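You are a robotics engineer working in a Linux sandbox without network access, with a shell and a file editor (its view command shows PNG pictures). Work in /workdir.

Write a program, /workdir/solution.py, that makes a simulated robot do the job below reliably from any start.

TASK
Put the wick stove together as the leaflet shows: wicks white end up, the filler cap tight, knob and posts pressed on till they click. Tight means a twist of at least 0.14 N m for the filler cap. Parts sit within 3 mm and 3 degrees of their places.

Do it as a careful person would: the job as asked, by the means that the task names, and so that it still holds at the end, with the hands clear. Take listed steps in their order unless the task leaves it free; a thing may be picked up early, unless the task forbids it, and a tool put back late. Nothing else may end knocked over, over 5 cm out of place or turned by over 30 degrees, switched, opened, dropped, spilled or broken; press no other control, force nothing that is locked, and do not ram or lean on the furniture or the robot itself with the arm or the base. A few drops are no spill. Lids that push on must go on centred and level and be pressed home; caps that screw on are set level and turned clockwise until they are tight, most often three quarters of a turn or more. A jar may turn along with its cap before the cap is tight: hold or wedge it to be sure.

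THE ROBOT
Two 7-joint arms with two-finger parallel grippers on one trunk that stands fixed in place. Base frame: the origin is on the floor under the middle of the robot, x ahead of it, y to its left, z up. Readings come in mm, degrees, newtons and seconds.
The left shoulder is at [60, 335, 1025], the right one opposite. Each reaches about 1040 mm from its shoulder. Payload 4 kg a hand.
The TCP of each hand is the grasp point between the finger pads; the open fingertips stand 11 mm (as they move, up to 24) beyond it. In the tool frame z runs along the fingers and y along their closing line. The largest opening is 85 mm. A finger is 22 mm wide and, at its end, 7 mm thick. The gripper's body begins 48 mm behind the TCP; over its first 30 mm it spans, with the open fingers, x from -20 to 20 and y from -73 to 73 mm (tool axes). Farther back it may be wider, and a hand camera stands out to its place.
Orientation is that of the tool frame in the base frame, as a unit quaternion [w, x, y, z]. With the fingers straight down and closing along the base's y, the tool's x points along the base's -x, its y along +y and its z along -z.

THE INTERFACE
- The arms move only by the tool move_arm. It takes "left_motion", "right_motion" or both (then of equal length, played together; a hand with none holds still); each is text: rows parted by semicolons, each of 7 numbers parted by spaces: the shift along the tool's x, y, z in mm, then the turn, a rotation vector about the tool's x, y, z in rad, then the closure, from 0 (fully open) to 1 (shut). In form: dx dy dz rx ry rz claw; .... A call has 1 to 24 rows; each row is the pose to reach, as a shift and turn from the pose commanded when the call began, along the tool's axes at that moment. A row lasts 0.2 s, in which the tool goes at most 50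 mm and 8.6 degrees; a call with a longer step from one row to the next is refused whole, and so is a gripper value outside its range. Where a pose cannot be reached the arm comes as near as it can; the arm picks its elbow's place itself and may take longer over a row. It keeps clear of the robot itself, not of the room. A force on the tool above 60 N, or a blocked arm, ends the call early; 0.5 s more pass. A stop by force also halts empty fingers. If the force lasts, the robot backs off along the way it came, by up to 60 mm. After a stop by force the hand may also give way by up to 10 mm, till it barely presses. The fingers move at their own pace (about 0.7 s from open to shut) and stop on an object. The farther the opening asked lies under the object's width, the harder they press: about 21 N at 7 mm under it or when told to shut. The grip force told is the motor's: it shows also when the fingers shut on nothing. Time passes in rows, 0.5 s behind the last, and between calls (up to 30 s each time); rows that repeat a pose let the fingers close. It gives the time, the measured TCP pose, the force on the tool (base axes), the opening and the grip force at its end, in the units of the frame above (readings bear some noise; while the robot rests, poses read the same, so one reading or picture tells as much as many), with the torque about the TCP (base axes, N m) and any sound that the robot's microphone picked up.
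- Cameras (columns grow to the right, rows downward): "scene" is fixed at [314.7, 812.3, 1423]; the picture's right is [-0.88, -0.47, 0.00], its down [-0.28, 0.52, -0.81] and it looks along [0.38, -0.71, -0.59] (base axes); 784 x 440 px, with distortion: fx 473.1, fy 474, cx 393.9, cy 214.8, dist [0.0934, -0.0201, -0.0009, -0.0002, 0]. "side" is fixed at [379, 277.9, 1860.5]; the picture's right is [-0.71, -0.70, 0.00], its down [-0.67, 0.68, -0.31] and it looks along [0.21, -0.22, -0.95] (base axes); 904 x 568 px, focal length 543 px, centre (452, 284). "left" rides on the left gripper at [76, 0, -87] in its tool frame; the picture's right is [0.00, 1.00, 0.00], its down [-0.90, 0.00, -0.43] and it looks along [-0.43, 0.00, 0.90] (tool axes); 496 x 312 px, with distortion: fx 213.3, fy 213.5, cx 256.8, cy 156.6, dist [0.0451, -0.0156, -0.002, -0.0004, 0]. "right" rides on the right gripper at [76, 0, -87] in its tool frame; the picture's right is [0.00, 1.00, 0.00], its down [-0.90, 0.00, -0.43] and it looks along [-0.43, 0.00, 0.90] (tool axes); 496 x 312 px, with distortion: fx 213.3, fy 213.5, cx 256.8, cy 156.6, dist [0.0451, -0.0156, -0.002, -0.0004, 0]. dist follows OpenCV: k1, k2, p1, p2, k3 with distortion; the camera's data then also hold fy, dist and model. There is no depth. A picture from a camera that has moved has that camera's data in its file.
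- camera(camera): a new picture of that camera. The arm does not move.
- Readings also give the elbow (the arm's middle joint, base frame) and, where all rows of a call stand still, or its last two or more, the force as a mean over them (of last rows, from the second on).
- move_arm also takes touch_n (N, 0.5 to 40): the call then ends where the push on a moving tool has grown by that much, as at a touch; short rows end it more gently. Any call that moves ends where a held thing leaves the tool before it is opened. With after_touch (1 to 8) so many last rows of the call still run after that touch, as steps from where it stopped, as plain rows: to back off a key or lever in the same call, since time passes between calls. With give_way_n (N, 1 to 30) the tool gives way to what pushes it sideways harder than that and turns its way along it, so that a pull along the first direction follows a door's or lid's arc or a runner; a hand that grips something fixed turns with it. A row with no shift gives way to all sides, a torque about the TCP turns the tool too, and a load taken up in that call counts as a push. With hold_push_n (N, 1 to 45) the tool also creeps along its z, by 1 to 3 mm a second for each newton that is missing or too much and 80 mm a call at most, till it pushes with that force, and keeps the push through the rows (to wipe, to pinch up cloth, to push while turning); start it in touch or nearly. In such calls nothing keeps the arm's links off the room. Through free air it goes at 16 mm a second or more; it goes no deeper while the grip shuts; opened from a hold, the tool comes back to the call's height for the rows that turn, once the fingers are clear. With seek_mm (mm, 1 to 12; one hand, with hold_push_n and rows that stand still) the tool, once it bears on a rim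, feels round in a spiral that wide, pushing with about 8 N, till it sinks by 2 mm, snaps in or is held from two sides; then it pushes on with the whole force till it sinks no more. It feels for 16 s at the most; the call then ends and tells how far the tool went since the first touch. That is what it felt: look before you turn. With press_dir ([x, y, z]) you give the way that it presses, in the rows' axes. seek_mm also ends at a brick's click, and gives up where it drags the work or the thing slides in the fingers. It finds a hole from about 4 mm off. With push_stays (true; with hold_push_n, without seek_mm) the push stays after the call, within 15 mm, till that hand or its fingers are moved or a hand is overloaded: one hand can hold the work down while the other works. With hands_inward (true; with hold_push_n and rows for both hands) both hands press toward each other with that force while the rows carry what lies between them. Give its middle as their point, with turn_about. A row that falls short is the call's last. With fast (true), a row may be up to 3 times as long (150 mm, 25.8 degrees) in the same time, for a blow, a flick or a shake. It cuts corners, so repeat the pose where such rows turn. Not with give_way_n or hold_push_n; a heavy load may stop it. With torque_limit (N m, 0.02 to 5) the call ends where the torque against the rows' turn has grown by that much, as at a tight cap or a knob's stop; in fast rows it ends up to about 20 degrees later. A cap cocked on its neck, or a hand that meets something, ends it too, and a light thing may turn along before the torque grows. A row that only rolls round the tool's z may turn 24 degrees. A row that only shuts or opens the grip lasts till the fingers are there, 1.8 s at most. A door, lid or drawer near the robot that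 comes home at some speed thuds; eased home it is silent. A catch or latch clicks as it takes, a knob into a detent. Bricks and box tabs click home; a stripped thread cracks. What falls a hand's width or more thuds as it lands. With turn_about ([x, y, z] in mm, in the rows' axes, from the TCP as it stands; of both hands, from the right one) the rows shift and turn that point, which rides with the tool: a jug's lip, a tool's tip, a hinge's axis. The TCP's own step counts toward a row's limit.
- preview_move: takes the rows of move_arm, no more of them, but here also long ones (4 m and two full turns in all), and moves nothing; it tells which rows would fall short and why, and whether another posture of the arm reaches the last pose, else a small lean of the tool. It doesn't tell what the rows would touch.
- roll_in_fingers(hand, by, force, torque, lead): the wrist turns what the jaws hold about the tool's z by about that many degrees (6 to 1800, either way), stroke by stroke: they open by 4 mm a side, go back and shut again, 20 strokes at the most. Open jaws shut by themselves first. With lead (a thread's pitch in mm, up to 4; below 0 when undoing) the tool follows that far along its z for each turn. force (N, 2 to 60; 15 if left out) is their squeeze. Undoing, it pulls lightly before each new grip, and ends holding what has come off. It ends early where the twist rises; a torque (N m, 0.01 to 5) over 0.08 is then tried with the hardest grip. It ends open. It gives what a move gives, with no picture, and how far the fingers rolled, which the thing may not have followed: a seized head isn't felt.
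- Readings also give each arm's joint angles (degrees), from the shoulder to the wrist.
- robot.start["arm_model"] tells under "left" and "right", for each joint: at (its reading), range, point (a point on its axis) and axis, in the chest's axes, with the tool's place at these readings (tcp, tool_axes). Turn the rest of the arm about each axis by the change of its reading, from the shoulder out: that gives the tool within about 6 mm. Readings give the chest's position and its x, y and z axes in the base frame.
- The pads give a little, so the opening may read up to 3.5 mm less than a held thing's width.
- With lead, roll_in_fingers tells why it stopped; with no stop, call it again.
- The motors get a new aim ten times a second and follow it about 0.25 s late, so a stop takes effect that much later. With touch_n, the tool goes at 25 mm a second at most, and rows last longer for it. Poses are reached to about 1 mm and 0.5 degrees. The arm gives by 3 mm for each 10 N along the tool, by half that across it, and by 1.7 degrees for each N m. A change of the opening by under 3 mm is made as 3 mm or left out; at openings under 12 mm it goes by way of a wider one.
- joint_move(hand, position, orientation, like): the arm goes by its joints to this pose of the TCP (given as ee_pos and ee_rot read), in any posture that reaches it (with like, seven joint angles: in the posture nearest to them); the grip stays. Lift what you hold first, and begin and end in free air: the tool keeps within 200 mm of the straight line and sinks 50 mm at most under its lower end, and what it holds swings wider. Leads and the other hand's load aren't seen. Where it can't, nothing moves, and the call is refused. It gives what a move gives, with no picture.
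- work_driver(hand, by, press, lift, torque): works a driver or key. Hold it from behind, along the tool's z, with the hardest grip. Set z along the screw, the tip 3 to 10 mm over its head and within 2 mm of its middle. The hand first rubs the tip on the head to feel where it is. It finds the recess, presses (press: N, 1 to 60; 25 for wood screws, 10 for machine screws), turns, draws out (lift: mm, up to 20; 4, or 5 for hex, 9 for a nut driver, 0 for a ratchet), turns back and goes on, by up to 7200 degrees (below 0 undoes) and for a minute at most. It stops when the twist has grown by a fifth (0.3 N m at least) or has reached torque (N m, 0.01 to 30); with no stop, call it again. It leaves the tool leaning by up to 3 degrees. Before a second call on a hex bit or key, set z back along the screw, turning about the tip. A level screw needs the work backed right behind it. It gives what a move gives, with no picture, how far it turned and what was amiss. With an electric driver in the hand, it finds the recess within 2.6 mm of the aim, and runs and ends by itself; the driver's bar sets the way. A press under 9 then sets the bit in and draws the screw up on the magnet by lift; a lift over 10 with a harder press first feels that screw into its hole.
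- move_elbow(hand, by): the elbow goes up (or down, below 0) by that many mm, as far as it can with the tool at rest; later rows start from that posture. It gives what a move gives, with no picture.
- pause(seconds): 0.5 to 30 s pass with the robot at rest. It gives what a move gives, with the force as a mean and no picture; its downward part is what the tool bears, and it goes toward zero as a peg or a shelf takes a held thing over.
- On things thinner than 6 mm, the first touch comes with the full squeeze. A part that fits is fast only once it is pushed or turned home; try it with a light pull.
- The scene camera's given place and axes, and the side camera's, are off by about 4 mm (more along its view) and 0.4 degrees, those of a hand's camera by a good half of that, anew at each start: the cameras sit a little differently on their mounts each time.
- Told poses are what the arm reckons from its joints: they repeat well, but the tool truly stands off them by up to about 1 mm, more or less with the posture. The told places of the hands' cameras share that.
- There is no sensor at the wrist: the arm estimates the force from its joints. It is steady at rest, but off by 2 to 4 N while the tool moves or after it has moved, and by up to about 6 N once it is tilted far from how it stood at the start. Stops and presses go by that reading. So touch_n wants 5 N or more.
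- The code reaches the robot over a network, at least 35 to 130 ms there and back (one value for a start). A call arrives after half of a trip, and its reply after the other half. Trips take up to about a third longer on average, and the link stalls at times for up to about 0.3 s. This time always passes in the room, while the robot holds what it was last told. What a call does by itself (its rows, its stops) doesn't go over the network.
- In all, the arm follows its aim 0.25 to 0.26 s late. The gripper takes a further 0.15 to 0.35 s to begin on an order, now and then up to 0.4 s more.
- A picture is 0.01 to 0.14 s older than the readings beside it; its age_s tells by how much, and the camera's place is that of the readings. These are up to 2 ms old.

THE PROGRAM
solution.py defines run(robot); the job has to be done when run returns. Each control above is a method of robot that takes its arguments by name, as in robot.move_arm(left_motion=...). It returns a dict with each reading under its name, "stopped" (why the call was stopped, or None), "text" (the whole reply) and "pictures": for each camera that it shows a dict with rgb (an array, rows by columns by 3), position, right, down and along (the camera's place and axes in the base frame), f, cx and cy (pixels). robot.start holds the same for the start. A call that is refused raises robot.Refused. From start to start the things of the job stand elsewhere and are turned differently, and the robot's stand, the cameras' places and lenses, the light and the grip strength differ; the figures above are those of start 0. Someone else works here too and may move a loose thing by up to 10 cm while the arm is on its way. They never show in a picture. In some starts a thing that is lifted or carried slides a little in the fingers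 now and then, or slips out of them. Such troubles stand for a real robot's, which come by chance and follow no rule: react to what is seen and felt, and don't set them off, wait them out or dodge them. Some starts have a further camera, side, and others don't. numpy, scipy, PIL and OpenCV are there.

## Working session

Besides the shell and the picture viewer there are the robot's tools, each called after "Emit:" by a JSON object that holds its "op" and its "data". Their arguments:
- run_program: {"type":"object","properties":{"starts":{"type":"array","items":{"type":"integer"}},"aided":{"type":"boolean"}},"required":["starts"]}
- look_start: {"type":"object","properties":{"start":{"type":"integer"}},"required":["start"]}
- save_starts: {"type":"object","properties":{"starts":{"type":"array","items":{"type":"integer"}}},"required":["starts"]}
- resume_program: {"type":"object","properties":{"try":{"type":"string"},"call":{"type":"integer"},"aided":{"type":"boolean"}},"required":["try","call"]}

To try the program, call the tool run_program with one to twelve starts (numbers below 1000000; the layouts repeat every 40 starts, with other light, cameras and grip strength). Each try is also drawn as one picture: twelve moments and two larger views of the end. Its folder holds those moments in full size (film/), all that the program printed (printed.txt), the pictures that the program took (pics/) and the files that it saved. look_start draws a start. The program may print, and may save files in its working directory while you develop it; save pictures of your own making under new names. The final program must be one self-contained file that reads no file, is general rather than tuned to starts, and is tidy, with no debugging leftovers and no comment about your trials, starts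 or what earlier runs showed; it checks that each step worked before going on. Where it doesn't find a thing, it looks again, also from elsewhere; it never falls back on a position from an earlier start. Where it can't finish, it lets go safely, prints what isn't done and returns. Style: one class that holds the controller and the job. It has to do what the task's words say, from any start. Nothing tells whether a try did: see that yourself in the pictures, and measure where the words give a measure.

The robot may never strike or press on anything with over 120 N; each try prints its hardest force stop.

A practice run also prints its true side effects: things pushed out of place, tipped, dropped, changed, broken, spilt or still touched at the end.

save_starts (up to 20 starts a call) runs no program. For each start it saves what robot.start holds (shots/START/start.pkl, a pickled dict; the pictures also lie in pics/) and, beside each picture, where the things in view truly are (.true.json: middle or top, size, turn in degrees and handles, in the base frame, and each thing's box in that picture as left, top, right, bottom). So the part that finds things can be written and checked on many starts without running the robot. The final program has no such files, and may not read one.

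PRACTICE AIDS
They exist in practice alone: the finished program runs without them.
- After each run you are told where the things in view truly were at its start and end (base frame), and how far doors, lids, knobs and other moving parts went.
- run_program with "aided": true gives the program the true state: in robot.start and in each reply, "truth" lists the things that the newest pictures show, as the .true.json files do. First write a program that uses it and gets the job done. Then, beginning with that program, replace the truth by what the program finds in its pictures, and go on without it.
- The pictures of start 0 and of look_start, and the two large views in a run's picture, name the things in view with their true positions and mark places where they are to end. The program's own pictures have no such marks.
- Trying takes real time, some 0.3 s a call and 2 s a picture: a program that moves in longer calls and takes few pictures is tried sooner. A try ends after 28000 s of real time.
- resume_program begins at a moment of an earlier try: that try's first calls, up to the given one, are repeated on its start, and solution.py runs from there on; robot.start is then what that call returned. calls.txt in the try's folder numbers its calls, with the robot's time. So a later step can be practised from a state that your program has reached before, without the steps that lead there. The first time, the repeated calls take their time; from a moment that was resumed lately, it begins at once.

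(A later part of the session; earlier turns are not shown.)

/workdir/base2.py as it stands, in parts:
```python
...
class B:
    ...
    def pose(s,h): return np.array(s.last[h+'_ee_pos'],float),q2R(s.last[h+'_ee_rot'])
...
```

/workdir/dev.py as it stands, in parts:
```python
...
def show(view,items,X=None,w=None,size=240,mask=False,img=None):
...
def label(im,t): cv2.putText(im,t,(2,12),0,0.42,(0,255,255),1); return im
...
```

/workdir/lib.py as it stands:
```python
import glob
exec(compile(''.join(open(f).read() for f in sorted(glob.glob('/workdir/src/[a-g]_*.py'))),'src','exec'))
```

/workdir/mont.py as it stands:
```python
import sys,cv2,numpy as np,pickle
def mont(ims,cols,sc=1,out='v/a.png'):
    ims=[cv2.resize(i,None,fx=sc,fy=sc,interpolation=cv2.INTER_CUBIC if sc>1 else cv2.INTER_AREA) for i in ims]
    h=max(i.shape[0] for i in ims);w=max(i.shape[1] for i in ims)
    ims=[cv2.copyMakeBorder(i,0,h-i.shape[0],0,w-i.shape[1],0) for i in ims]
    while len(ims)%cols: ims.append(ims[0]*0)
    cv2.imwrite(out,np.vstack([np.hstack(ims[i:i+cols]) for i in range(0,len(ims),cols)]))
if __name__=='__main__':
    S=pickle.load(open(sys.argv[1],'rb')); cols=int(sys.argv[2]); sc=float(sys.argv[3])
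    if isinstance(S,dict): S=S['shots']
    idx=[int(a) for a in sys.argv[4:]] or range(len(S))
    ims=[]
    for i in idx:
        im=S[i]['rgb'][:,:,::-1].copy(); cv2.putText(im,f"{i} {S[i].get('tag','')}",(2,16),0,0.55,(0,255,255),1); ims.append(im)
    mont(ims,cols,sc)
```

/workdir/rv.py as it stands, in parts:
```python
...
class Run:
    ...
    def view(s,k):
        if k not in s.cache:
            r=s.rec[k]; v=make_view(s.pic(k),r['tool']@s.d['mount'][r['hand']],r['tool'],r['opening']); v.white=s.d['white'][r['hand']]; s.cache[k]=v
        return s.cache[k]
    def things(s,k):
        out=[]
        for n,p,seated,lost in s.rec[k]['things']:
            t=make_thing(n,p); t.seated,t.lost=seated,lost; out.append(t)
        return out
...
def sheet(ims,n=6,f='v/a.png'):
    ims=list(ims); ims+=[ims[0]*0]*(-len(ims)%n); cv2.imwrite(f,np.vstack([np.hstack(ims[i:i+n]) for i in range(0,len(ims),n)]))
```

```bash
cd /workdir; for s in 93 110; do echo "=== $s"; awk '/knob|DROP|TROUBLE|GAVE|post|press|tap|END/' runs/030_start$s/log.txt | cut -c1-170 | head -110; done
```

```text
=== 93
41/14  locate knob [-150.4   68.7    8.5] T0 {'ev': 0, 's': 0.76} err[ 0.8 -0.3  1.1] T0/0 cpu8
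41/14  plan_fitting knob right c1.3 w26/42 pitch0 at[ 0.  -0.  29.2] drop0
52/15 DROP knob [-48.3 -83.8 161.6]
52/15 TROUBLE bring>insert>travel it slipped out of the fingers {'ev': 0.47, 's': 0.76}
87/27  locate knob [-79.6 -31.5  75.2] T90 {'ev': 0.47, 's': 0.63} err[-1.1 -0.1  0.8] T90/90 cpu53
87/27  plan_fitting knob none
87/27 TROUBLE bring>lay_aside there is no way to take it {'ev': 0.47, 's': 0.63}
103/31  locate knob [-79.5 -31.6  75.8] T90 {'ev': 0.47, 's': 0.6} err[-1.  -0.1  1.4] T90/90 cpu12
103/31  plan_fitting knob none
103/31 TROUBLE bring>lay_aside there is no way to take it {'ev': 0.47, 's': 0.6}
139/43  locate knob [-79.7 -31.4  75.2] T90 {'ev': 0.47, 's': 0.59} err[-1.2  0.   0.9] T90/90 cpu57
139/43  plan_fitting knob none
139/43 TROUBLE bring>lay_aside there is no way to take it {'ev': 0.47, 's': 0.59}
155/47  locate knob [-79.8 -31.3  75.7] T90 {'ev': 0.47, 's': 0.61} err[-1.3  0.2  1.3] T90/90 cpu10
155/47  plan_fitting knob none
155/47 TROUBLE bring>lay_aside there is no way to take it {'ev': 0.47, 's': 0.61}
155/47 GAVE UP knob
177/52    tap True z105.5 F[0.4, 0.9, 0.2]
205/60    tap True z107.0 F[1.9, 2.2, 1.1]
234/68    tap True z104.2 F[1.0, 2.2, -1.1]
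248/73 locate post rack [ -60.3 -349.8   82. ] T0 {'ev': 0.26, 's': 0.32} 
268/81  plan_fitting post right c2.2 w12/28 pitch30 at[  3.6   3.6 157.8] drop0
275/82 DROP post [-21.6  96.3 209.6]
275/82 TROUBLE bring>insert>travel it slipped out of the fingers {'ev': 0.2, 's': 0.32}
304/92  locate post [-98.6 221.9   5.9] T90 {'ev': 0.2, 's': 0.71} err[ 3.5 -1.2  0.5] T90/90 cpu65
304/92  plan_fitting post none
350/103  locate post [ -18.9 -560.7   -6.3] T90 {'ev': 0.21, 's': 0.95} err[-0.7  0.3  0.3] T90/90 cpu56
350/103  plan_fitting post right c4.9 w12/28 pitch60 at[21.5  0.  87.9] drop0
370/106    tap True z62.6 F[1.1, 1.6, 1.0]
371/106  press True F[1.6, -2.3, 18.1]
375/107  plan_fitting post right c2.2 w12/28 pitch30 at[  3.6   3.6 157.8] drop0
385/108 DROP post [ 45.8  77.2 200. ]
385/108 TROUBLE bring>insert>travel it slipped out of the fingers {'ev': 0.21, 's': 0.95}
414/120  locate post [ 27.9  79.6 143.1] T0 {'ev': 0.04, 's': 0.42} err[118.1  79.6  -1.3] T0/0 cpu57
414/120  plan_fitting post left c2.0 w12/28 pitch30 at[  0.   14.1 151.4] drop0
431/123    tap True z62.4 F[0.6, 1.0, -0.2]
432/123  press True F[-4.6, 4.0, 22.3]
436/124  plan_fitting post right c1.5 w12/28 pitch15 at[  2.3   1.3 147.8] drop0
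449/126 DROP post [ 44.1 -77.9 170.3]
449/126 TROUBLE bring>insert it slipped out of the fingers {'ev': 0.16, 's': 0.42}
455/128  locate post [ 44.6 -78.7 144. ] T0 {'ev': 0.34, 's': 0.42} err[134.8 -78.7  -0.4] T0/0
455/128 TROUBLE secure>press_from_above it is out of reach {'ev': 0.34, 's': 0.42}
460/130  locate post [ 44.3 -78.4 144.1] T0 {'ev': 0.3, 's': 0.42} err[134.5 -78.4  -0.2] T0/0
460/130 TROUBLE secure>press_from_above it is out of reach {'ev': 0.3, 's': 0.42}
465/132  locate post [ 44.4 -78.7 144. ] T0 {'ev': 0.33, 's': 0.42} err[134.6 -78.6  -0.3] T0/0
465/132 TROUBLE secure>press_from_above it is out of reach {'ev': 0.33, 's': 0.42}
470/134  locate post [ 44.5 -78.5 144.1] T0 {'ev': 0.29, 's': 0.42} err[134.8 -78.4  -0.3] T0/0
470/134 TROUBLE secure>press_from_above it is out of reach {'ev': 0.29, 's': 0.42}
470/134 GAVE UP post
472/134 END t1224.6 real2654 cpu988 mem401
=== 110
44/14  locate knob [-235.  -301.1    2.7] T41 {'ev': 0, 's': 0.7} err[ 1.4 -0.4 -0.1] T41/38 cpu7
44/14  plan_fitting knob right c2.2 w26/42 pitch45 at[ 9.   0.  25.8] drop0
52/15 DROP knob [-234.9 -301.2  149.1]
52/15 TROUBLE bring>insert>travel it slipped out of the fingers {'ev': 0.52, 's': 0.7}
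90/27 TROUBLE bring>locate it isn't where it seemed to be {'ev': 0.52, 's': 0.05}
126/39 TROUBLE bring>locate it isn't where it seemed to be {'ev': 0.52, 's': 0.05}
162/51 TROUBLE bring>locate it isn't where it seemed to be {'ev': 0.52, 's': 0.05}
198/63 TROUBLE bring>locate it isn't where it seemed to be {'ev': 0.52, 's': 0.06}
198/63 GAVE UP knob
222/68    tap True z106.7 F[-0.2, 1.1, -0.2]
251/76    tap True z106.5 F[-0.7, 1.8, 1.3]
279/84    tap True z109.6 F[-2.1, -0.3, 1.4]
291/89 locate post rack [ -59.2 -350.6   82.2] T0 {'ev': 0.25, 's': 0.37} 
311/97  plan_fitting post right c1.8 w12/28 pitch30 at[  4.4   2.5 157.8] drop0
318/98 DROP post [ -21.4 -116.2  264.1]
318/98 TROUBLE bring>insert>travel it slipped out of the fingers {'ev': 0.28, 's': 0.37}
344/108  locate post [-110.5 -102.     6. ] T90 {'ev': 0.28, 's': 0.72} err[ 1.4 -2.4  0.9] T90/90 cpu58
344/108  plan_fitting post right c5.4 w12/28 pitch45 at[19.8  0.  93.3] drop0
363/111    tap True z62.7 F[0.2, 1.4, 2.0]
364/111  press True F[-4.9, -0.7, 24.9]
368/112  plan_fitting post right c1.8 w12/28 pitch30 at[  4.4   2.5 157.8] drop0
377/113 DROP post [-29.1 -30.7 302.1]
377/113 TROUBLE bring>insert>travel it slipped out of the fingers {'ev': 0.3, 's': 0.72}
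402/123  locate post [-75.7 -33.6  68.6] T90 {'ev': 0.3, 's': 0.57} err[-120.1   43.6  -75.5] T90/0 cpu60
402/123  plan_fitting post left c5.4 w12/28 pitch45 at[ 10.5  -6.1 150.2] drop0
421/126    tap True z67.8 F[-0.2, 0.6, 0.5]
422/126  press False F[0.2, 0.4, 7.0]
422/126 TROUBLE bring it doesn't click {'ev': 0.35, 's': 0.57}
456/138  locate post [-153.3   23.7    6.8] T89 {'ev': 0.04, 's': 0.65} err[-195.6   82.  -137.4] T89/0 cpu54
456/138  plan_fitting post none
497/149  locate post [-105.  -560.    -6.3] T90 {'ev': 0.33, 's': 0.96} err[-146.1 -502.4 -150.4] T90/0 cpu47
497/149  plan_fitting post right c5.0 w12/28 pitch60 at[21.5 -0.  87.9] drop0
516/152    tap True z61.6 F[0.7, 1.4, -0.9]
517/152  press False F[0.9, 0.2, 0.1]
517/152 TROUBLE bring it doesn't click {'ev': 0.41, 's': 0.96}
524/152  plan_fitting post right c1.9 w12/28 pitch30 at[  4.9   1.3 157.8] drop0
533/153 DROP post [ -34.5 -276.7  190. ]
533/153 TROUBLE bring>insert>travel it slipped out of the fingers {'ev': 0.3, 's': 0.96}
564/165  locate post [ -98.4 -315.    32.3] T111 {'ev': 0.03, 's': 0.63} err[-139.3 -257.7 -110.5] T111/0 cpu59
564/165  plan_fitting post right c5.2 w12/28 pitch60 at[16.4  9.5 88.6] drop0
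583/168    tap True z61.3 F[-1.0, 1.3, -0.6]
584/168  press False F[0.4, 1.5, -0.6]
584/168 TROUBLE bring it doesn't click {'ev': 0.39, 's': 0.63}
591/168 GAVE UP post
595/168 END t1534.1 real2324 cpu666 mem427
```

```bash
cd /workdir; sed -n '/^405 /,/^432 /p' runs/030_start110/moves.txt | cut -c1-210; echo; sed -n '/^510 /,/^526 /p' runs/030_start110/moves.txt | cut -c1-210; grep -n "register\|sight" runs/030_start110/log.txt | tail -14 | cut -c1-170
```

```text
405 t1007.7 move_ l n22  p[493.9, -13.0, 849.5] F[2.2, 1.5, 2.6] w28.1 f0.1 J[59, 41, 2, 123, 120, 42, -124] 
407 t1008.8 move_ l n2  p[502.5, -14.0, 839.3] F[-0.4, 2.8, 2.2] w28.1 f0.1 J[59, 43, 2, 122, 120, 42, -126] 
408 t1011.4 move_ l n10 {'touch_n': 7} p[529.2, -16.7, 817.6] F[0.7, 1.4, 1.2] w28.1 f0.0 J[57, 47, 3, 118, 123, 42, -127] 
409 t1013.1 move_ l n5 {'touch_n': 7} p[529.6, -18.2, 814.6] F[1.7, 1.5, 1.5] w28.1 f0.1 J[57, 48, 3, 118, 123, 42, -127] 
410 t1014.0 move_ l n2  p[529.6, -18.2, 814.7] F[1.7, 1.5, 1.5] w28.1 f0.0 J[57, 48, 3, 118, 123, 42, -127] 
411 t1015.6 move_ l n2  p[529.6, -18.0, 815.2] F[0.2, 2.7, 4.8] w11.9 f40.9 J[57, 48, 3, 118, 122, 42, -126] 
#  pick ev0.35 moved[ 3.1  4.4 -3.3] w11.9 f40.9 err[-118.9   46.6  -79.2] T90/0
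412 t1018.4 move_ l n10  p[528.2, -18.1, 978.5] F[1.2, 2.3, 0.8] w11.9 f40.5 J[60, 26, 8, 113, 88, 32, -84] 
413 t1022.6 move_ l n18  p[565.7, -21.5, 1021.0] F[0.4, 0.8, 1.6] w11.9 f40.8 J[46, 33, -14, 85, 60, 62, 79] 
414 t1025.0 move_ l n3 {'touch_n': 10} p[564.2, -22.0, 981.5] F[-0.3, 0.9, 1.8] w11.9 f41.2 J[46, 36, -13, 88, 62, 59, 74] 
415 t1026.4 move_ l n4  p[569.2, -2.2, 982.1] F[0.2, 0.6, 0.2] w11.9 f41.0 J[45, 34, -12, 90, 63, 57, 73] 
#    sight hold[-1.4 -0.  -1.5]r[ 0. -0. -0.] err[-126.2   74.3   29.5] T0/0
417 t1028.0 move_ l n4  p[564.0, -22.2, 979.5] F[1.6, 0.3, 0.1] w11.9 f40.8 J[46, 36, -12, 88, 62, 58, 73] 
418 t1029.2 move_ l n3 {'touch_n': 7} p[564.1, -22.8, 974.7] F[0.3, 0.1, 3.3] w11.9 f40.9 J[47, 36, -12, 88, 62, 58, 73] 
#   register [0.9 0.9 0.2]r[-0.   0.   0.1] err[-131.8   53.6   22.1] T0/0
420 t1030.3 move_ l n2 {'touch_n': 7} p[564.8, -21.7, 974.6] F[-1.3, 1.8, 6.0] w11.9 f40.9 J[47, 36, -12, 88, 63, 58, 72] 
421 t1034.4 move_ l n24 {'touch_n': 7} p[565.4, -21.1, 958.3] F[-0.2, 0.6, 0.5] w11.6 f40.8 J[47, 37, -12, 89, 64, 57, 70] ['stopped in row 17 (left hand): TOUCH']
#    tap True z67.8 F[-0.2, 0.6, 0.5]
422 t1039.6 move_ l n23 {'touch_n': 26} p[565.5, -21.9, 941.1] F[0.2, 0.4, 7.0] w11.6 f41.0 J[48, 39, -11, 90, 66, 56, 67] 
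#  press False F[0.2, 0.4, 7.0]
# TROUBLE bring it doesn't click {'ev': 0.35, 's': 0.57}
423 t1041.4 move_ l n5  p[566.9, -20.5, 1012.7] F[0.4, 1.3, 0.2] w11.6 f40.4 J[46, 34, -14, 85, 59, 62, 79] 
424 t1045.5 move_ l n17  p[529.4, -18.2, 978.5] F[2.8, 1.3, 1.8] w11.6 f40.7 J[71, 27, 23, 114, 85, 26, -83] 
425 t1052.2 move_ l n9 {'touch_n': 10} p[530.8, -18.7, 832.7] F[0.6, -0.3, 6.9] w11.6 f40.6 J[64, 46, 14, 118, 122, 34, -128] 
426 t1056.1 move_ l n18 {'touch_n': 7} p[530.6, -17.7, 816.9] F[1.4, -0.4, 2.9] w11.9 f40.7 J[64, 48, 13, 118, 124, 36, -132] ['stopped in row 17 (left hand): TOUCH']
427 t1057.4 move_ l n2  p[528.9, -17.6, 815.8] F[1.9, 0.7, 2.1] w20.9 f0.0 J[64, 48, 13, 118, 125, 36, -133] 
428 t1059.2 move_ l n6  p[493.7, -13.6, 843.7] F[1.9, 2.8, 0.6] w20.9 f0.0 J[68, 43, 12, 123, 119, 38, -130] 
429 t1063.5 move_ l n12  p[569.3, 28.7, 1019.9] F[0.1, 0.6, 1.5] w84.7 f0.1 J[4, 38, -34, 66, 3, 70, -31] 
431 t1066.6 move_ l n12  p[526.4, -27.0, 1019.1] F[0.8, -0.3, 1.1] w84.7 f0.0 J[28, 37, -35, 70, 41, 76, 9] 
#   find_in_holes False {'ev': 0.04, 's': 0.57}
433 t1070.1 move_ l n13  p[587.7, 381.1, 1052.0] F[-0.5, -0.2, -0.2] w84.7 f0.0 J[-21, 25, -23, 76, 10, 71, -2] 
435 t1071.5 move_ l n4  p[651.9, 321.0, 1034.2] F[0.0, 1.9, 1.7] w84.7 f0.0 J[-13, 22, -21, 91, 16, 39, -13] 
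437 t1073.8 move_ l n8  p[649.7, 101.1, 1035.3] F[0.4, 1.1, 0.1] w84.7 f0.0 J[18, 28, -15, 80, 29, 49, -44] 
439 t1075.3 move_ l n4  p[587.1, 92.0, 1054.2] F[1.9, -0.4, 0.3] w84.7 f0.0 J[16, 32, -20, 63, 16, 78, -35] 
441 t1078.8 move_ l n14  p[378.3, 479.3, 1080.3] F[1.1, -1.2, -0.6] w84.7 f0.1 J[-33, 6, -9, 94, 1, 80, 24] 
442 t1080.1 joint l n1  p[379.6, 479.7, 1079.7] F[-0.2, -1.6, 0.9] w84.7 f0.0 J[-22, 6, 4, 94, 0, 80, 26] 
443 t1082.3 move_ r n8  p[586.8, -418.1, 1054.4] F[-0.7, 0.8, -1.6] w85.3 f0.1 J[-12, 24, -1, 75, -2, 71, 11] 
445 t1083.8 move_ r n4  p[650.3, -358.6, 1033.8] F[-0.5, -0.3, -0.1] w85.3 f0.0 J[-6, 20, -2, 91, -1, 39, 4] 
447 t1086.0 move_ r n8  p[652.3, -139.2, 1033.8] F[0.8, 0.3, -0.1] w85.3 f0.0 J[26, 25, 4, 84, 14, 44, -30] 
449 t1087.5 move_ r n4  p[586.9, -128.2, 1054.9] F[1.1, 0.3, -0.3] w85.3 f0.0 J[23, 28, 0, 68, 4, 74, -24] 
451 t1120.1 move_ r n9  p[501.3, 52.5, 863.1] F[0.5, 2.5, -0.6] w85.3 f0.1 J[48, 59, -2, 48, 17, 89, -21] 
453 t1125.1 move_ r n18  p[382.3, -480.5, 1079.2] F[0.8, 2.3, -1.5] w85.3 f0.0 J[-10, 6, 18, 94, -2, 80, 28] 
454 t1126.5 joint r n1  p[379.9, -480.1, 1080.0] F[0.3, 0.8, 0.4] w85.3 f0.1 J[-21, 6, 5, 94, -1, 80, 26] 
455 t1130.5 move_ l n17  p[466.6, 4.3, 866.1] F[-0.2, 0.5, 0.4] w84.7 f0.0 J[37, 35, -20, 102, 47, 44, 20] 
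#  locate post [-153.3   23.7    6.8] T89 {'ev': 0.04, 's': 0.65} err[-195.6   82.  -137.4] T89/0 cpu54
#  plan_fitting post none
#   plan_aside right c10.7 o28 pitch90 at[22.1  0.  16.9] to[-100. -642.   -6.] drop0 cpu32
457 t1164.5 move_ l n17  p[379.0, 480.3, 1079.6] F[-1.7, 1.0, -0.7] w84.7 f0.1 J[-22, 6, 4, 94, 0, 80, 26] 
458 t1165.3 joint l n1  p[380.3, 480.2, 1080.8] F[-1.2, 0.2, -0.4] w84.7 f0.1 J[-22, 6, 4, 94, 0, 80, 26] 
459 t1169.7 move_ r n19  p[473.6, 62.2, 815.1] F[0.9, 1.6, 0.1] w28.1 f0.0 J[30, 52, -27, 76, 26, 58, 62] 
461 t1170.9 move_ r n2  p[476.0, 59.1, 802.4] F[0.6, 0.3, -1.1] w28.1 f0.0 J[29, 53, -27, 77, 26, 57, 62] 
462 t1173.5 move_ r n10 {'touch_n': 7} p[476.5, 59.4, 766.3] F[0.4, 1.8, 0.5] w28.1 f0.3 J[30, 56, -26, 78, 28, 53, 61] 
463 t1175.0 move_ r n5 {'touch_n': 7} p[476.7, 59.7, 766.2] F[-0.2, 1.8, 4.9] w28.1 f0.1 J[30, 56, -26, 78, 28, 53, 61] 
464 t1176.0 move_ r n2  p[476.7, 59.7, 766.2] F[0.3, 2.3, 3.5] w28.1 f0.1 J[30, 56, -26, 78, 28, 53, 61] 
465 t1177.8 move_ r n2  p[477.2, 60.1, 766.9] F[-0.2, 1.4, 4.0] w11.6 f40.9 J[30, 56, -26, 78, 28, 53, 61] 
#   pick ev0.33 moved[ 2.2 -2.4 -3.8] w11.6 f40.9 err[-193.4   79.3 -141.5] T89/0
466 t1181.3 move_ r n5  p[476.5, 59.6, 835.4] F[1.5, 0.1, -1.8] w11.6 f40.7 J[29, 50, -28, 75, 25, 61, 63] 
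467 t1186.7 move_ r n24  p[445.4, -509.2, 816.3] F[0.7, 1.6, -1.0] w11.6 f41.2 J[-15, 34, 14, 109, -12, 38, -9] 
468 t1188.6 move_ r n7  p[564.2, -641.8, 811.7] F[-0.7, 1.1, -0.2] w11.6 f40.8 J[-20, 52, 25, 72, -23, 60, -42] 
469 t1191.0 move_ r n3 {'touch_n': 10} p[564.0, -641.4, 773.4] F[-0.2, 2.2, -1.0] w11.6 f40.6 J[-20, 56, 25, 73, -24, 56, -42] 
470 t1194.7 move_ r n16 {'touch_n': 7} p[564.2, -642.6, 755.3] F[0.7, -0.2, 1.1] w11.6 f41.6 J[-20, 57, 24, 74, -25, 54, -41] 
471 t1195.9 move_ r n2  p[564.5, -642.5, 755.0] F[1.6, 1.1, 1.1] w20.3 f0.1 J[-20, 57, 24, 74, -25, 54, -41] 
472 t1197.7 move_ r n6  p[563.7, -642.4, 799.7] F[0.1, 0.3, -2.6] w20.3 f0.2 J[-20, 53, 25, 73, -24, 58, -42] 
#  lay_aside done cpu34
#   find_in_holes False {'ev': 0.33, 's': 0.65}
473 t1198.7 move_ r n2  p[563.8, -642.6, 808.8] F[-0.5, 0.6, -1.0] w20.3 f0.0 J[-20, 53, 25, 72, -23, 60, -42] 
474 t1201.8 move_ r n13  p[379.7, -479.5, 1079.7] F[-0.6, 0.4, -1.8] w85.3 f0.0 J[-17, 6, 9, 94, -1, 80, 26] 
475 t1202.8 joint r n1  p[380.2, -480.3, 1079.7] F[-0.3, 0.8, -1.8] w85.3 f0.0 J[-17, 6, 9, 94, -1, 80, 26] 
476 t1205.2 move_ l n8  p[586.3, 380.6, 1054.1] F[0.3, -0.1, 1.6] w84.7 f0.1 J[-7, 23, -1, 76, -1, 71, 6] 
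478 t1206.8 move_ l n4  p[651.4, 321.8, 1033.8] F[1.8, 2.0, -0.1] w84.7 f0.0 J[0, 20, -1, 92, 2, 38, -2] 
480 t1209.0 move_ l n8  p[652.1, 101.6, 1032.9] F[1.0, 1.0, 1.0] w84.7 f0.1 J[31, 28, 5, 80, 15, 46, -35] 
482 t1210.5 move_ l n4  p[586.1, 91.8, 1055.1] F[1.2, 0.7, 1.9] w84.7 f0.1 J[26, 31, 0, 64, 4, 76, -27] 
484 t1213.9 move_ l n14  p[378.9, 479.8, 1080.0] F[0.7, -1.2, -1.6] w84.7 f0.2 J[-13, 6, 14, 94, -2, 80, 27] 
485 t1215.1 joint l n1  p[380.1, 479.7, 1079.9] F[-0.3, -1.0, -0.6] w84.7 f0.0 J[-18, 6, 8, 94, -1, 80, 26] 
486 t1217.5 move_ r n8  p[586.7, -419.4, 1055.2] F[1.3, -0.1, -0.3] w85.3 f0.1 J[-11, 24, 0, 75, -2, 71, 11] 
488 t1218.9 move_ r n4  p[651.7, -358.1, 1034.6] F[0.6, 0.3, -1.7] w85.3 f0.2 J[-5, 20, -2, 92, -2, 38, 5] 
490 t1221.3 move_ r n8  p[652.3, -138.8, 1032.4] F[-0.6, 0.5, -0.8] w85.3 f0.1 J[27, 25, 6, 84, 13, 44, -30] 
492 t1222.8 move_ r n4  p[586.1, -129.0, 1054.6] F[0.5, 0.5, -1.3] w85.3 f0.0 J[23, 28, 1, 68, 3, 74, -23] 
494 t1256.4 move_ r n15  p[601.3, -542.0, 867.2] F[0.1, -0.2, -0.9] w85.3 f0.1 J[-8, 58, 14, 51, 6, 87, -12] 
496 t1260.5 move_ r n15  p[510.2, -566.3, 866.5] F[-0.8, 0.9, -1.6] w85.3 f0.1 J[-25, 29, 12, 112, -41, 26, -52] 
#  locate post [-105.  -560.    -6.3] T90 {'ev': 0.33, 's': 0.96} err[-146.1 -502.4 -150.4] T90/0 cpu47
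#  plan_fitting post right c5.0 w12/28 pitch60 at[21.5 -0.  87.9] drop0
498 t1271.6 move_ r n8  p[558.7, -547.6, 812.9] F[-1.4, 0.9, -0.7] w28.1 f0.1 J[19, 52, 45, 96, -8, 36, -73] 
499 t1273.0 move_ r n2 {'touch_n': 10} p[558.6, -547.6, 796.7] F[-1.4, 2.3, 0.6] w28.1 f0.0 J[19, 54, 44, 96, -8, 34, -73] 
501 t1274.2 move_ r n2  p[556.7, -555.8, 789.9] F[-2.6, 2.4, -0.7] w28.1 f0.1 J[15, 53, 41, 96, -9, 32, -70] 
502 t1276.8 move_ r n10 {'touch_n': 7} p[557.8, -571.6, 759.2] F[0.4, 1.2, -1.6] w28.1 f0.0 J[12, 56, 39, 96, -10, 29, -69] 
503 t1278.5 move_ r n6 {'touch_n': 7} p[558.8, -571.1, 757.1] F[-1.6, 1.0, 3.4] w28.1 f0.0 J[12, 57, 40, 96, -10, 29, -69] 
504 t1279.5 move_ r n2  p[558.8, -571.1, 757.1] F[-1.6, 0.9, 3.3] w28.1 f0.0 J[12, 57, 40, 96, -10, 29, -69] 
505 t1281.1 move_ r n2  p[559.0, -570.9, 757.4] F[-0.3, 1.1, 2.5] w11.9 f41.0 J[13, 57, 40, 96, -10, 29, -69] 
#  pick ev0.41 moved[ 0.5  0.2 -3.1] w11.9 f41.0 err[-146.9 -502.4 -150. ] T87/0
506 t1282.6 move_ r n4  p[557.9, -571.5, 810.3] F[-0.6, 1.0, -1.6] w11.9 f40.7 J[14, 51, 42, 95, -8, 34, -68] 
507 t1288.0 move_ r n24  p[559.5, -145.7, 1013.4] F[-1.5, 1.4, -0.9] w11.9 f40.6 J[57, 36, 18, 85, 42, 72, 16] 
508 t1290.3 move_ r n9  p[559.9, 1.3, 1043.6] F[-0.1, 0.4, -2.5] w11.9 f41.0 J[63, 49, 9, 60, 51, 91, 68] 
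509 t1296.1 move_ r n8 {'touch_n': 10} p[560.4, 1.8, 919.9] F[-0.5, 1.1, -0.6] w11.9 f40.2 J[63, 58, 8, 66, 51, 82, 56] 
510 t1297.3 move_ r n3  p[551.3, -12.2, 920.6] F[0.3, 1.5, -2.2] w11.9 f40.5 J[63, 56, 8, 71, 51, 80, 54] 
#    sight hold[-0.2  0.3  0.5]r[-0.1 -0.3  0.2] err[-140.3   47.3   27.4] T0/0
512 t1298.8 move_ r n3  p[560.6, 1.2, 919.7] F[-1.5, 0.3, -0.9] w11.9 f40.8 J[62, 58, 8, 66, 50, 82, 56] 
513 t1300.0 move_ r n3 {'touch_n': 7} p[560.3, 2.3, 915.7] F[-0.7, -1.5, -0.5] w11.9 f40.8 J[63, 58, 8, 66, 50, 82, 56] 
#   register [ 0.   0.2 -0. ]r[ 0.  0. -0.] err[-131.4   61.8   22.4] T0/0
515 t1301.1 move_ r n2 {'touch_n': 7} p[560.5, 1.8, 912.1] F[-0.3, 0.8, -0.8] w11.9 f40.7 J[62, 59, 8, 65, 50, 82, 56] 
516 t1305.8 move_ r n22 {'touch_n': 7} p[561.0, 2.3, 892.6] F[0.7, 1.4, -0.9] w11.9 f40.4 J[63, 60, 8, 66, 51, 81, 54] ['stopped in row 21 (right hand): TOUCH']
#    tap True z61.6 F[0.7, 1.4, -0.9]
517 t1310.3 move_ r n23 {'touch_n': 26} p[561.0, 2.4, 891.8] F[0.9, 0.2, 0.1] w11.9 f40.7 J[63, 61, 8, 66, 51, 81, 54] ['stopped in row 19 (right hand): TOUCH']
#  press False F[0.9, 0.2, 0.1]
# TROUBLE bring it doesn't click {'ev': 0.41, 's': 0.96}
518 t1312.9 move_ r n9  p[561.9, 1.5, 1044.6] F[-2.1, 1.5, -2.1] w11.9 f41.0 J[62, 49, 8, 59, 51, 91, 69] 
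519 t1318.2 move_ r n24  p[559.1, -422.7, 934.4] F[-0.9, 0.9, -2.6] w11.9 f40.8 J[35, 33, 38, 102, 20, 43, -47] 
520 t1320.6 move_ r n9  p[558.2, -571.1, 812.2] F[-0.6, 1.3, -1.5] w11.9 f40.8 J[13, 50, 40, 95, -6, 35, -71] 
521 t1323.0 move_ r n3 {'touch_n': 10} p[558.8, -570.2, 772.7] F[0.0, 1.0, 0.1] w11.9 f40.8 J[12, 54, 39, 96, -7, 30, -72] 
522 t1326.8 move_ r n16 {'touch_n': 7} p[559.0, -570.7, 757.4] F[-2.0, 1.7, 4.7] w11.9 f40.9 J[12, 56, 38, 96, -8, 29, -72] 
523 t1328.6 move_ r n2  p[559.0, -570.6, 757.4] F[0.0, 1.0, -1.2] w20.9 f0.1 J[12, 56, 38, 96, -8, 29, -72] 
524 t1330.3 move_ r n6  p[558.0, -550.4, 793.6] F[0.2, 0.2, -2.5] w20.9 f0.0 J[16, 52, 40, 96, -7, 33, -73] 
#  plan_fitting post right c1.9 w12/28 pitch30 at[  4.9   1.3 157.8] drop0
525 t1334.7 move_ r n6  p[559.0, -549.0, 963.1] F[-1.2, 0.2, -1.4] w20.9 f0.0 J[19, 37, 47, 87, 0, 55, -69] 
526 t1339.9 move_ r n23  p[612.6, -384.7, 972.4] F[0.0, 1.2, -2.2] w27.5 f0.0 J[11, 47, 5, 57, 23, 91, 61] 
527 t1342.0 move_ r n3 {'touch_n': 10} p[614.0, -383.5, 939.6] F[-1.7, 2.1, 0.4] w27.5 f0.0 J[11, 48, 5, 59, 23, 87, 59] 
529 t1343.2 move_ r n2  p[611.4, -388.9, 932.4] F[-0.1, 1.2, 0.6] w27.5 f0.1 J[10, 48, 5, 61, 23, 86, 58] 
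530 t1345.9 move_ r n11 {'touch_n': 7} p[606.0, -405.2, 899.9] F[-2.0, 0.4, -0.8] w27.5 f0.1 J[9, 49, 5, 66, 23, 80, 58] 
531 t1347.3 move_ r n2  p[606.1, -405.1, 900.0] F[-2.1, 0.4, -0.5] w11.9 f41.2 J[9, 49, 5, 66, 23, 80, 58] 
#  pick ev0.3 moved[-0.6 -0.2 -0.1] w11.9 f41.2 err[-101.2 -336.1  -62. ] T0/0
532 t1351.1 move_ r n4  p[606.5, -405.3, 947.4] F[-0.3, -1.1, -3.0] w11.9 f41.0 J[9, 46, 5, 62, 23, 86, 60] 
533 t1352.9 move_ r n6  p[607.3, -290.7, 1004.7] F[0.0, 1.2, -1.8] w26.4 f0.1 J[15, 41, 9, 56, 8, 91, 19] 
# DROP post [ -34.5 -276.7  190. ]
# TROUBLE bring>insert>travel it slipped out of the fingers {'ev': 0.3, 's': 0.96}
534 t1356.6 move_ r n14  p[614.6, -347.0, 963.9] F[-0.4, 2.0, -0.2] w85.3 f0.0 J[4, 42, 22, 62, -22, 86, -43] 
536 t1361.4 move_ r n20  p[609.4, -309.9, 965.3] F[-0.4, 1.2, -0.4] w85.3 f0.0 J[5, 39, -4, 66, 12, 79, 64] 
#   find_in_holes False {'ev': 0.03, 's': 0.96}
538 t1364.7 move_ r n12  p[379.2, -480.4, 1079.7] F[1.6, 0.5, -0.5] w85.3 f0.0 J[-12, 6, 15, 94, -2, 80, 27] 
539 t1366.0 joint r n1  p[379.7, -480.2, 1079.5] F[1.6, 1.4, -0.5] w85.3 f0.0 J[-19, 6, 8, 94, -1, 80, 26] 
540 t1368.3 move_ l n8  p[586.6, 380.7, 1054.0] F[-0.6, 1.3, 0.6] w84.7 f0.1 J[-5, 23, 2, 76, -2, 70, 7] 
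542 t1369.8 move_ l n4  p[651.4, 321.4, 1034.8] F[-1.1, 1.9, 2.0] w84.7 f0.1 J[2, 20, 2, 92, 0, 38, -1] 
544 t1372.2 move_ l n8  p[651.2, 101.8, 1033.8] F[-0.7, 2.5, 1.1] w84.7 f0.0 J[32, 27, 8, 81, 13, 45, -33] 
546 t1373.8 move_ l n4  p[586.6, 91.3, 1053.8] F[-0.1, 1.3, -1.1] w84.7 f0.1 J[28, 31, 3, 64, 3, 76, -26] 
548 t1377.2 move_ l n14  p[378.6, 480.1, 1080.1] F[0.1, 1.1, 0.7] w84.7 f0.0 J[-11, 6, 17, 94, -2, 80, 27] 
549 t1378.6 joint l n1  p[380.1, 479.9, 1080.1] F[0.4, -0.2, 0.7] w84.7 f0.0 J[-19, 6, 7, 94, -1, 80, 26] 
550 t1380.8 move_ r n8  p[586.3, -418.0, 1053.7] F[-2.1, -0.3, -2.2] w85.3 f0.1 J[-11, 24, 0, 75, -2, 71, 11] 
552 t1382.2 move_ r n4  p[651.9, -358.4, 1035.1] F[0.8, 0.6, -0.4] w85.3 f0.0 J[-5, 20, -2, 92, -2, 38, 4] 
554 t1384.5 move_ r n8  p[651.2, -138.9, 1034.6] F[0.4, 0.0, -0.3] w85.3 f0.1 J[27, 25, 5, 84, 13, 43, -30] 
556 t1386.0 move_ r n4  p[586.7, -128.4, 1054.0] F[1.2, 1.0, 0.0] w85.3 f0.0 J[24, 29, 1, 68, 4, 74, -24] 
558 t1418.2 move_ r n8  p[541.1, -284.6, 964.5] F[0.6, 0.3, -1.1] w85.3 f0.1 J[18, 27, -2, 91, 26, 64, 15] 
559 t1421.7 move_ r n5 {'touch_n': 10} p[541.7, -284.9, 898.3] F[0.1, 2.0, -1.1] w85.3 f0.0 J[19, 32, -1, 96, 28, 55, 11] 
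561 t1423.3 move_ r n3  p[541.8, -284.6, 966.2] F[1.0, 0.7, -0.1] w85.3 f0.1 J[18, 27, -2, 91, 26, 65, 16] 
562 t1426.9 move_ r n15  p[541.2, -374.9, 965.2] F[-0.1, 2.5, -1.4] w85.3 f0.0 J[-16, 27, 6, 91, -27, 65, -14] 
563 t1430.4 move_ r n5 {'touch_n': 10} p[541.2, -374.4, 897.8] F[0.2, 0.7, 0.5] w85.3 f0.0 J[-17, 32, 4, 97, -30, 56, -8] 
#  locate post [ -98.4 -315.    32.3] T111 {'ev': 0.03, 's': 0.63} err[-139.3 -257.7 -110.5] T111/0 cpu59
#  plan_fitting post right c5.2 w12/28 pitch60 at[16.4  9.5 88.6] drop0
565 t1446.8 move_ r n4  p[541.4, -374.7, 969.3] F[1.3, 0.8, -2.1] w85.3 f0.1 J[-16, 27, 6, 91, -28, 66, -14] 
566 t1452.2 move_ r n24  p[619.4, -296.4, 977.0] F[0.5, 2.2, -0.1] w28.4 f0.1 J[21, 24, 1, 106, 60, 38, 51] 
567 t1454.6 move_ r n9  p[525.7, -294.6, 978.0] F[1.0, 0.7, -0.6] w28.4 f0.0 J[38, 24, 0, 125, 83, 58, 69] 
568 t1462.0 move_ r n10 {'touch_n': 10} p[524.2, -294.9, 810.4] F[-1.1, 1.7, 0.6] w28.4 f0.0 J[39, 52, 1, 128, 101, 58, 33] 
570 t1463.2 move_ r n2  p[530.6, -300.3, 805.4] F[-0.3, 1.4, -0.6] w28.4 f0.1 J[38, 52, 2, 127, 103, 57, 33] 
571 t1465.8 move_ r n10 {'touch_n': 7} p[554.5, -319.9, 788.4] F[-1.6, 0.4, -0.6] w28.4 f0.0 J[34, 56, 3, 125, 108, 56, 32] 
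572 t1467.3 move_ r n2  p[554.6, -319.8, 788.5] F[-1.6, 0.5, -1.0] w11.9 f40.8 J[34, 56, 3, 125, 108, 56, 32] 
#  pick ev0.39 moved[-0.7  0.1 -0.8] w11.9 f40.8 err[-140.3 -257.8 -110.8] T111/0
573 t1470.9 move_ r n11  p[554.6, -320.2, 968.2] F[1.5, 2.0, -2.1] w11.9 f41.0 J[34, 26, 3, 124, 88, 53, 69] 
574 t1476.4 move_ r n24  p[600.2, -70.8, 1009.4] F[-0.7, 1.2, -2.2] w11.9 f40.8 J[60, 46, 16, 73, 49, 76, -64] 
575 t1478.7 move_ r n8  p[561.9, 5.9, 1016.4] F[0.3, 0.7, -2.4] w11.9 f41.3 J[69, 54, 25, 57, 38, 87, -108] 
576 t1483.3 move_ r n6 {'touch_n': 10} p[561.4, 6.2, 919.7] F[-1.1, 1.6, -2.3] w11.9 f40.5 J[69, 61, 24, 62, 37, 79, -117] 
577 t1484.8 move_ r n4  p[571.5, 31.9, 920.0] F[-2.2, 0.1, -2.7] w11.9 f40.9 J[68, 64, 24, 53, 36, 84, -114] 
#    sight hold[-0.1  0.   0.6]r[-0.   0.2  0.1] err[-120.9   91.1   26.9] T1/0
579 t1486.5 move_ r n4  p[561.2, 6.2, 920.2] F[0.3, 1.8, -2.1] w11.9 f40.6 J[69, 61, 25, 62, 37, 80, -117] 
580 t1487.7 move_ r n3 {'touch_n': 7} p[561.5, 6.6, 914.9] F[-0.3, 1.5, -1.2] w11.9 f40.7 J[69, 61, 25, 62, 37, 79, -117] 
#   register [ 0.1  0.4 -0.1]r[-0.  0. -0.] err[-131.    65.7   21.7] T0/0
582 t1488.8 move_ r n2 {'touch_n': 7} p[561.5, 6.6, 912.3] F[0.6, 1.2, -1.3] w11.9 f41.0 J[69, 62, 25, 62, 37, 79, -117] 
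583 t1493.4 move_ r n22 {'touch_n': 7} p[561.9, 6.8, 892.4] F[-1.0, 1.3, -0.6] w11.9 f40.6 J[69, 63, 25, 62, 36, 78, -119] ['stopped in row 20 (right hand): TOUCH']
#    tap True z61.3 F[-1.0, 1.3, -0.6]
584 t1498.6 move_ r n23 {'touch_n': 26} p[563.9, 7.6, 887.9] F[0.4, 1.5, -0.6] w11.9 f40.8 J[69, 65, 25, 61, 36, 79, -119] ['stopped in row 23 (right hand): TOUCH']
#  press False F[0.4, 1.5, -0.6]
# TROUBLE bring it doesn't click {'ev': 0.39, 's': 0.63}
585 t1501.7 move_ r n8  p[563.3, 7.4, 1014.5] F[-0.3, 2.4, -2.7] w11.9 f40.9 J[70, 56, 27, 56, 38, 87, -109] 
586 t1507.1 move_ r n24  p[514.7, -242.0, 984.5] F[1.5, 2.2, -1.9] w11.9 f40.9 J[50, 27, 5, 117, 71, 62, 25] 
587 t1509.2 move_ r n8  p[555.6, -320.0, 970.0] F[0.3, 1.3, -1.8] w11.9 f41.0 J[37, 26, 7, 124, 87, 51, 70] 
588 t1516.7 move_ r n10 {'touch_n': 10} p[554.9, -319.4, 803.9] F[0.1, 0.6, -1.4] w11.9 f40.7 J[36, 53, 6, 126, 107, 54, 34] 
589 t1520.3 move_ r n16 {'touch_n': 7} p[554.7, -320.0, 789.4] F[-0.6, 0.2, 0.3] w11.9 f40.4 J[36, 55, 6, 125, 108, 54, 31] ['stopped in row 15 (right hand): TOUCH']
590 t1521.7 move_ r n2  p[554.6, -320.0, 789.4] F[-0.2, 0.2, -0.4] w20.3 f0.0 J[36, 55, 6, 125, 108, 54, 31] 
591 t1523.4 move_ r n6  p[525.3, -295.5, 812.3] F[2.0, 0.7, -1.7] w20.3 f0.0 J[41, 51, 4, 128, 101, 56, 34] 
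# GAVE UP post
592 t1525.5 move_ r n6  p[524.6, -295.1, 977.5] F[1.4, 0.2, -2.2] w20.3 f0.0 J[40, 24, 3, 125, 82, 56, 70] 
593 t1530.9 move_ r n24  p[392.3, -465.0, 1070.9] F[0.5, 1.5, -1.0] w85.3 f0.0 J[4, 3, 27, 99, 0, 73, 36] 
594 t1532.1 move_ r n3  p[379.4, -479.6, 1079.8] F[0.3, 2.0, -1.1] w84.7 f0.0 J[1, 6, 30, 95, -3, 80, 29] 
595 t1534.1 joint r n1  p[379.9, -480.0, 1080.0] F[-0.3, 3.7, -1.4] w85.3 f0.2 J[-20, 6, 7, 94, -1, 80, 27] 
# END t1534.1 real2324 cpu666 mem427

510 t1297.3 move_ r n3  p[551.3, -12.2, 920.6] F[0.3, 1.5, -2.2] w11.9 f40.5 J[63, 56, 8, 71, 51, 80, 54] 
#    sight hold[-0.2  0.3  0.5]r[-0.1 -0.3  0.2] err[-140.3   47.3   27.4] T0/0
512 t1298.8 move_ r n3  p[560.6, 1.2, 919.7] F[-1.5, 0.3, -0.9] w11.9 f40.8 J[62, 58, 8, 66, 50, 82, 56] 
513 t1300.0 move_ r n3 {'touch_n': 7} p[560.3, 2.3, 915.7] F[-0.7, -1.5, -0.5] w11.9 f40.8 J[63, 58, 8, 66, 50, 82, 56] 
#   register [ 0.   0.2 -0. ]r[ 0.  0. -0.] err[-131.4   61.8   22.4] T0/0
515 t1301.1 move_ r n2 {'touch_n': 7} p[560.5, 1.8, 912.1] F[-0.3, 0.8, -0.8] w11.9 f40.7 J[62, 59, 8, 65, 50, 82, 56] 
516 t1305.8 move_ r n22 {'touch_n': 7} p[561.0, 2.3, 892.6] F[0.7, 1.4, -0.9] w11.9 f40.4 J[63, 60, 8, 66, 51, 81, 54] ['stopped in row 21 (right hand): TOUCH']
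#    tap True z61.6 F[0.7, 1.4, -0.9]
517 t1310.3 move_ r n23 {'touch_n': 26} p[561.0, 2.4, 891.8] F[0.9, 0.2, 0.1] w11.9 f40.7 J[63, 61, 8, 66, 51, 81, 54] ['stopped in row 19 (right hand): TOUCH']
#  press False F[0.9, 0.2, 0.1]
# TROUBLE bring it doesn't click {'ev': 0.41, 's': 0.96}
518 t1312.9 move_ r n9  p[561.9, 1.5, 1044.6] F[-2.1, 1.5, -2.1] w11.9 f41.0 J[62, 49, 8, 59, 51, 91, 69] 
519 t1318.2 move_ r n24  p[559.1, -422.7, 934.4] F[-0.9, 0.9, -2.6] w11.9 f40.8 J[35, 33, 38, 102, 20, 43, -47] 
520 t1320.6 move_ r n9  p[558.2, -571.1, 812.2] F[-0.6, 1.3, -1.5] w11.9 f40.8 J[13, 50, 40, 95, -6, 35, -71] 
521 t1323.0 move_ r n3 {'touch_n': 10} p[558.8, -570.2, 772.7] F[0.0, 1.0, 0.1] w11.9 f40.8 J[12, 54, 39, 96, -7, 30, -72] 
522 t1326.8 move_ r n16 {'touch_n': 7} p[559.0, -570.7, 757.4] F[-2.0, 1.7, 4.7] w11.9 f40.9 J[12, 56, 38, 96, -8, 29, -72] 
523 t1328.6 move_ r n2  p[559.0, -570.6, 757.4] F[0.0, 1.0, -1.2] w20.9 f0.1 J[12, 56, 38, 96, -8, 29, -72] 
524 t1330.3 move_ r n6  p[558.0, -550.4, 793.6] F[0.2, 0.2, -2.5] w20.9 f0.0 J[16, 52, 40, 96, -7, 33, -73] 
#  plan_fitting post right c1.9 w12/28 pitch30 at[  4.9   1.3 157.8] drop0
525 t1334.7 move_ r n6  p[559.0, -549.0, 963.1] F[-1.2, 0.2, -1.4] w20.9 f0.0 J[19, 37, 47, 87, 0, 55, -69] 
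526 t1339.9 move_ r n23  p[612.6, -384.7, 972.4] F[0.0, 1.2, -2.2] w27.5 f0.0 J[11, 47, 5, 57, 23, 91, 61] 
25:245/75    sight hold[ 0.4 -0.5 -0.2]r[0.5 0.3 0.1] err[0.2 0.  0.6] T1/1
26:249/76    sight hold[0.3 0.1 0.1]r[ 0.   0.3 -0. ] err[-0.2  0.3 -0.1] T0/0
27:249/76   register [ 0.4 -0.4  0.6]r[-0.1 -0.1 -0.1] err[-0.2  0.3 -0.1] T0/0
34:273/83    sight hold[-0.3  1.4  0.9]r[-0.8 -0.2 -0.1] err[-0.9  0.2 -0.1] T1/0
35:277/84    sight hold[1.  1.9 0.2]r[-1.   0.6 -0.3] err[ 0.3 -0.8 -0.7] T1/0
36:277/84   register [ 0.7 -0.4  0.5]r[-0.1 -0.1 -0.1] err[ 0.3 -0.8 -0.7] T1/0
50:358/110    sight hold[-2.4 -0.1 -1.9]r[ 0.  -1.1  0.1] err[ 0.3  0.5 -0.3] T2/2
51:361/111   register [ 0.6 -1.   0.2]r[-0.1  0.  -0.1] err[1.  0.8 0. ] T0/0
65:416/125    sight hold[-1.4 -0.  -1.5]r[ 0. -0. -0.] err[-126.2   74.3   29.5] T0/0
66:419/126   register [0.9 0.9 0.2]r[-0.   0.   0.1] err[-131.8   53.6   22.1] T0/0
80:511/151    sight hold[-0.2  0.3  0.5]r[-0.1 -0.3  0.2] err[-140.3   47.3   27.4] T0/0
81:514/152   register [ 0.   0.2 -0. ]r[ 0.  0. -0.] err[-131.4   61.8   22.4] T0/0
93:578/167    sight hold[-0.1  0.   0.6]r[-0.   0.2  0.1] err[-120.9   91.1   26.9] T1/0
94:581/168   register [ 0.1  0.4 -0.1]r[-0.  0. -0.] err[-131.    65.7   21.7] T0/0
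```

```bash
cd /workdir; cat w3.py; cat dev.py; cat q10.py; ls runs/030_start110 | head
```

```text
from rv import *
import time,sys
def state(tag,k):
    R=Run(tag); T=R.things(k); part=T[R.rec[k]['part']]
    arms=[Record(name=n,side=s,shoulder=np.array([60,335*s,1025.]),parked=False,mount=R.d['mount'][n]) for n,s in(('left',1),('right',-1))]
    J=object.__new__(StoveAssembly); J.arms=arms; J.things=T; J.stove=T[0]; J.bench=T[1]; J.backdrop=make_thing('backdrop',shift(*T[0].pose[:3,3]))
    J.steps=[Record(name=n,seat=s,done=any(t.seated and t.name==n and misfit(t.shape,t.pose,T[0].pose@s)<2 for t in T)) for n,s in STEPS]
    return J,part
def desc(p): return p and f"{p.arm.name} c{p.cost:.1f} o{p.opening} pitch{angle(p.grasp[:3,2],-UP):.0f} at{p.grasp[:3,3]} drop{p.drop}"
if __name__=='__main__':
  for tag,k in [('021_start2',103),('021_start7',70),('021_start7',96),('021_start7',117),('021_start7',160),('021_start7',201),('021_start18',143),('021_start18',154),('021_start11',112)]:
    J,part=state(tag,k); part.lost=False; t0=time.time(); p=J.plan_fitting(part,J.others(part)); print(tag,k,part.name,middle(part)-J.stove.pose[:3,3],part.pose[:3,2],len(J.open_seats(part.name)),desc(p),f'{time.time()-t0:.0f}s')
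import pickle,glob,numpy as np,cv2
from mont import mont
from t3 import proj
DS={int(f.split('start')[1].split('/')[0]):f for f in sorted(glob.glob('runs/01[56]_*/shots.pkl'))}
def load(s): return pickle.load(open(DS[s],'rb'))
def cropat(v,X,w,size=160):
    u=proj(v,X); w=w*v['f']/np.linalg.norm(v['position']-X)
    M=np.array([[size/w,0,size/2-u[0]*size/w],[0,size/w,size/2-u[1]*size/w]])
    return cv2.warpAffine(v['rgb'][:,:,::-1],M,(size,size),flags=cv2.INTER_CUBIC)
from lib import *
np.set_printoptions(precision=2,suppress=True,linewidth=200)
def campose(v):
    C=np.eye(4);C[:3]=np.column_stack([v[k] for k in ('right','down','along','position')]); return C
def prep(s,mode='tool'):
    d=load(s); d['mount']={}
    for h in HANDS:
        V=[v for v in d['shots'] if v['cam']==h and v['width']>84][:3]
        d['mount'][h]=calibrate(V,V[0]['width'])
    for v in d['shots']:
        if v['cam'] not in HANDS: continue
        T=campose(v)@inv(CAMERA)
        if mode=='tool': T[:3,3]=v['tool'][:3,3]
        v['T']=T; v['view']=make_view(v,T@d['mount'][v['cam']],T,v['width']); v['view'].hand=v['cam']
    return d
def show(view,items,X=None,w=None,size=240,mask=False,img=None):
    im=(view.image[:,:,::-1] if img is None else np.dstack([img*255]*3)).clip(0,255).astype(np.uint8).copy()
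    if mask: im[~view.free]=im[~view.free]//2+np.array([100,0,0],np.uint8)
    if X is None: M=np.array([[1.,0,0],[0,1,0]]); sz=im.shape[1::-1]
    else:
        u=project(view,np.array(X,float)); k=size/(w*view.lens[0,0]/norm(view.eye-X)); M=np.array([[k,0,size/2-u[0]*k],[0,k,size/2-u[1]*k]]); sz=(size,size)
    im=cv2.warpAffine(im,M,sz,flags=cv2.INTER_CUBIC)
    for shape,pose,*c in items:
        e=outline(shape,pose,view); px,seen=e.pixels,e.seen
        for p in px[seen]@M[:,:2].T+M[:,2]: cv2.circle(im,tuple((p*16).astype(int)),14,c[0] if c else (255,0,255),-1,cv2.LINE_AA,4)
    return im
def label(im,t): cv2.putText(im,t,(2,12),0,0.42,(0,255,255),1); return im
NAME={'stove wick':'wick','wick knob':'knob','support post':'post'}
def whiten(d):
    for h in HANDS:
        V=[v['view'] for v in d['shots'] if v['cam']==h]; W=board_colour(V[:2])
        for v in V: v.white=W
def thing(n,pose): return Record(name=n,shape=MODELS[n],pose=pose)
def mid(t): return apply(t.pose,t.shape.middle[None])[0]
def cmp(t,T):
    c=[u for u in T if NAME.get(u['name'],u['name'])==t.name]
    if not c: return ''
    P=apply(t.pose,t.shape.points); m=(P.min(0)+P.max(0))/2
    u=min(c,key=lambda u:norm(m-u['centre'])); return f"err {m-u['centre']} tilt {angle(t.pose[:3,2],UP):.0f}/{u['tilt']}"
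from rv import *
ims=[]
for tag,ks in [('029_start130',(217,218,219,220,221,222,223,224)),('029_start140',(282,283,284,285,288,289,290,291))]:
    R=Run(tag)
    for k in ks:
        t=R.part(k); X=apply(t.pose,np.array([[0,0,120]]))[0]
        if 'find_in_holes' in R.rec[k]['why']: X=apply(R.part(k+2).pose,np.array([[0,0,120]]))[0]
        ims.append(label(show(R.view(k),[],X,150,370),f"{k} {R.rec[k]['why'][-1]}"))
sheet(ims,4)
calls.txt
film
film.png
log.txt
moves.txt
pics
printed.txt
rec.pkl
solution.py
```

```bash
cd /workdir; cat > a1.py <<'E'
from rv import *
R=Run('030_start110'); ims=[]
for k in (110,111,122,123,124,125,126,127,128,151,152,168):
    S=R.things(k)[0].pose[:3,3]
    ims.append(label(show(R.view(k),[],S+[-80,30,90],260,380),f"{k} {R.rec[k]['why'][-1]}"))
sheet(ims,4)
E
python a1.py
```

```text
(no output)
```

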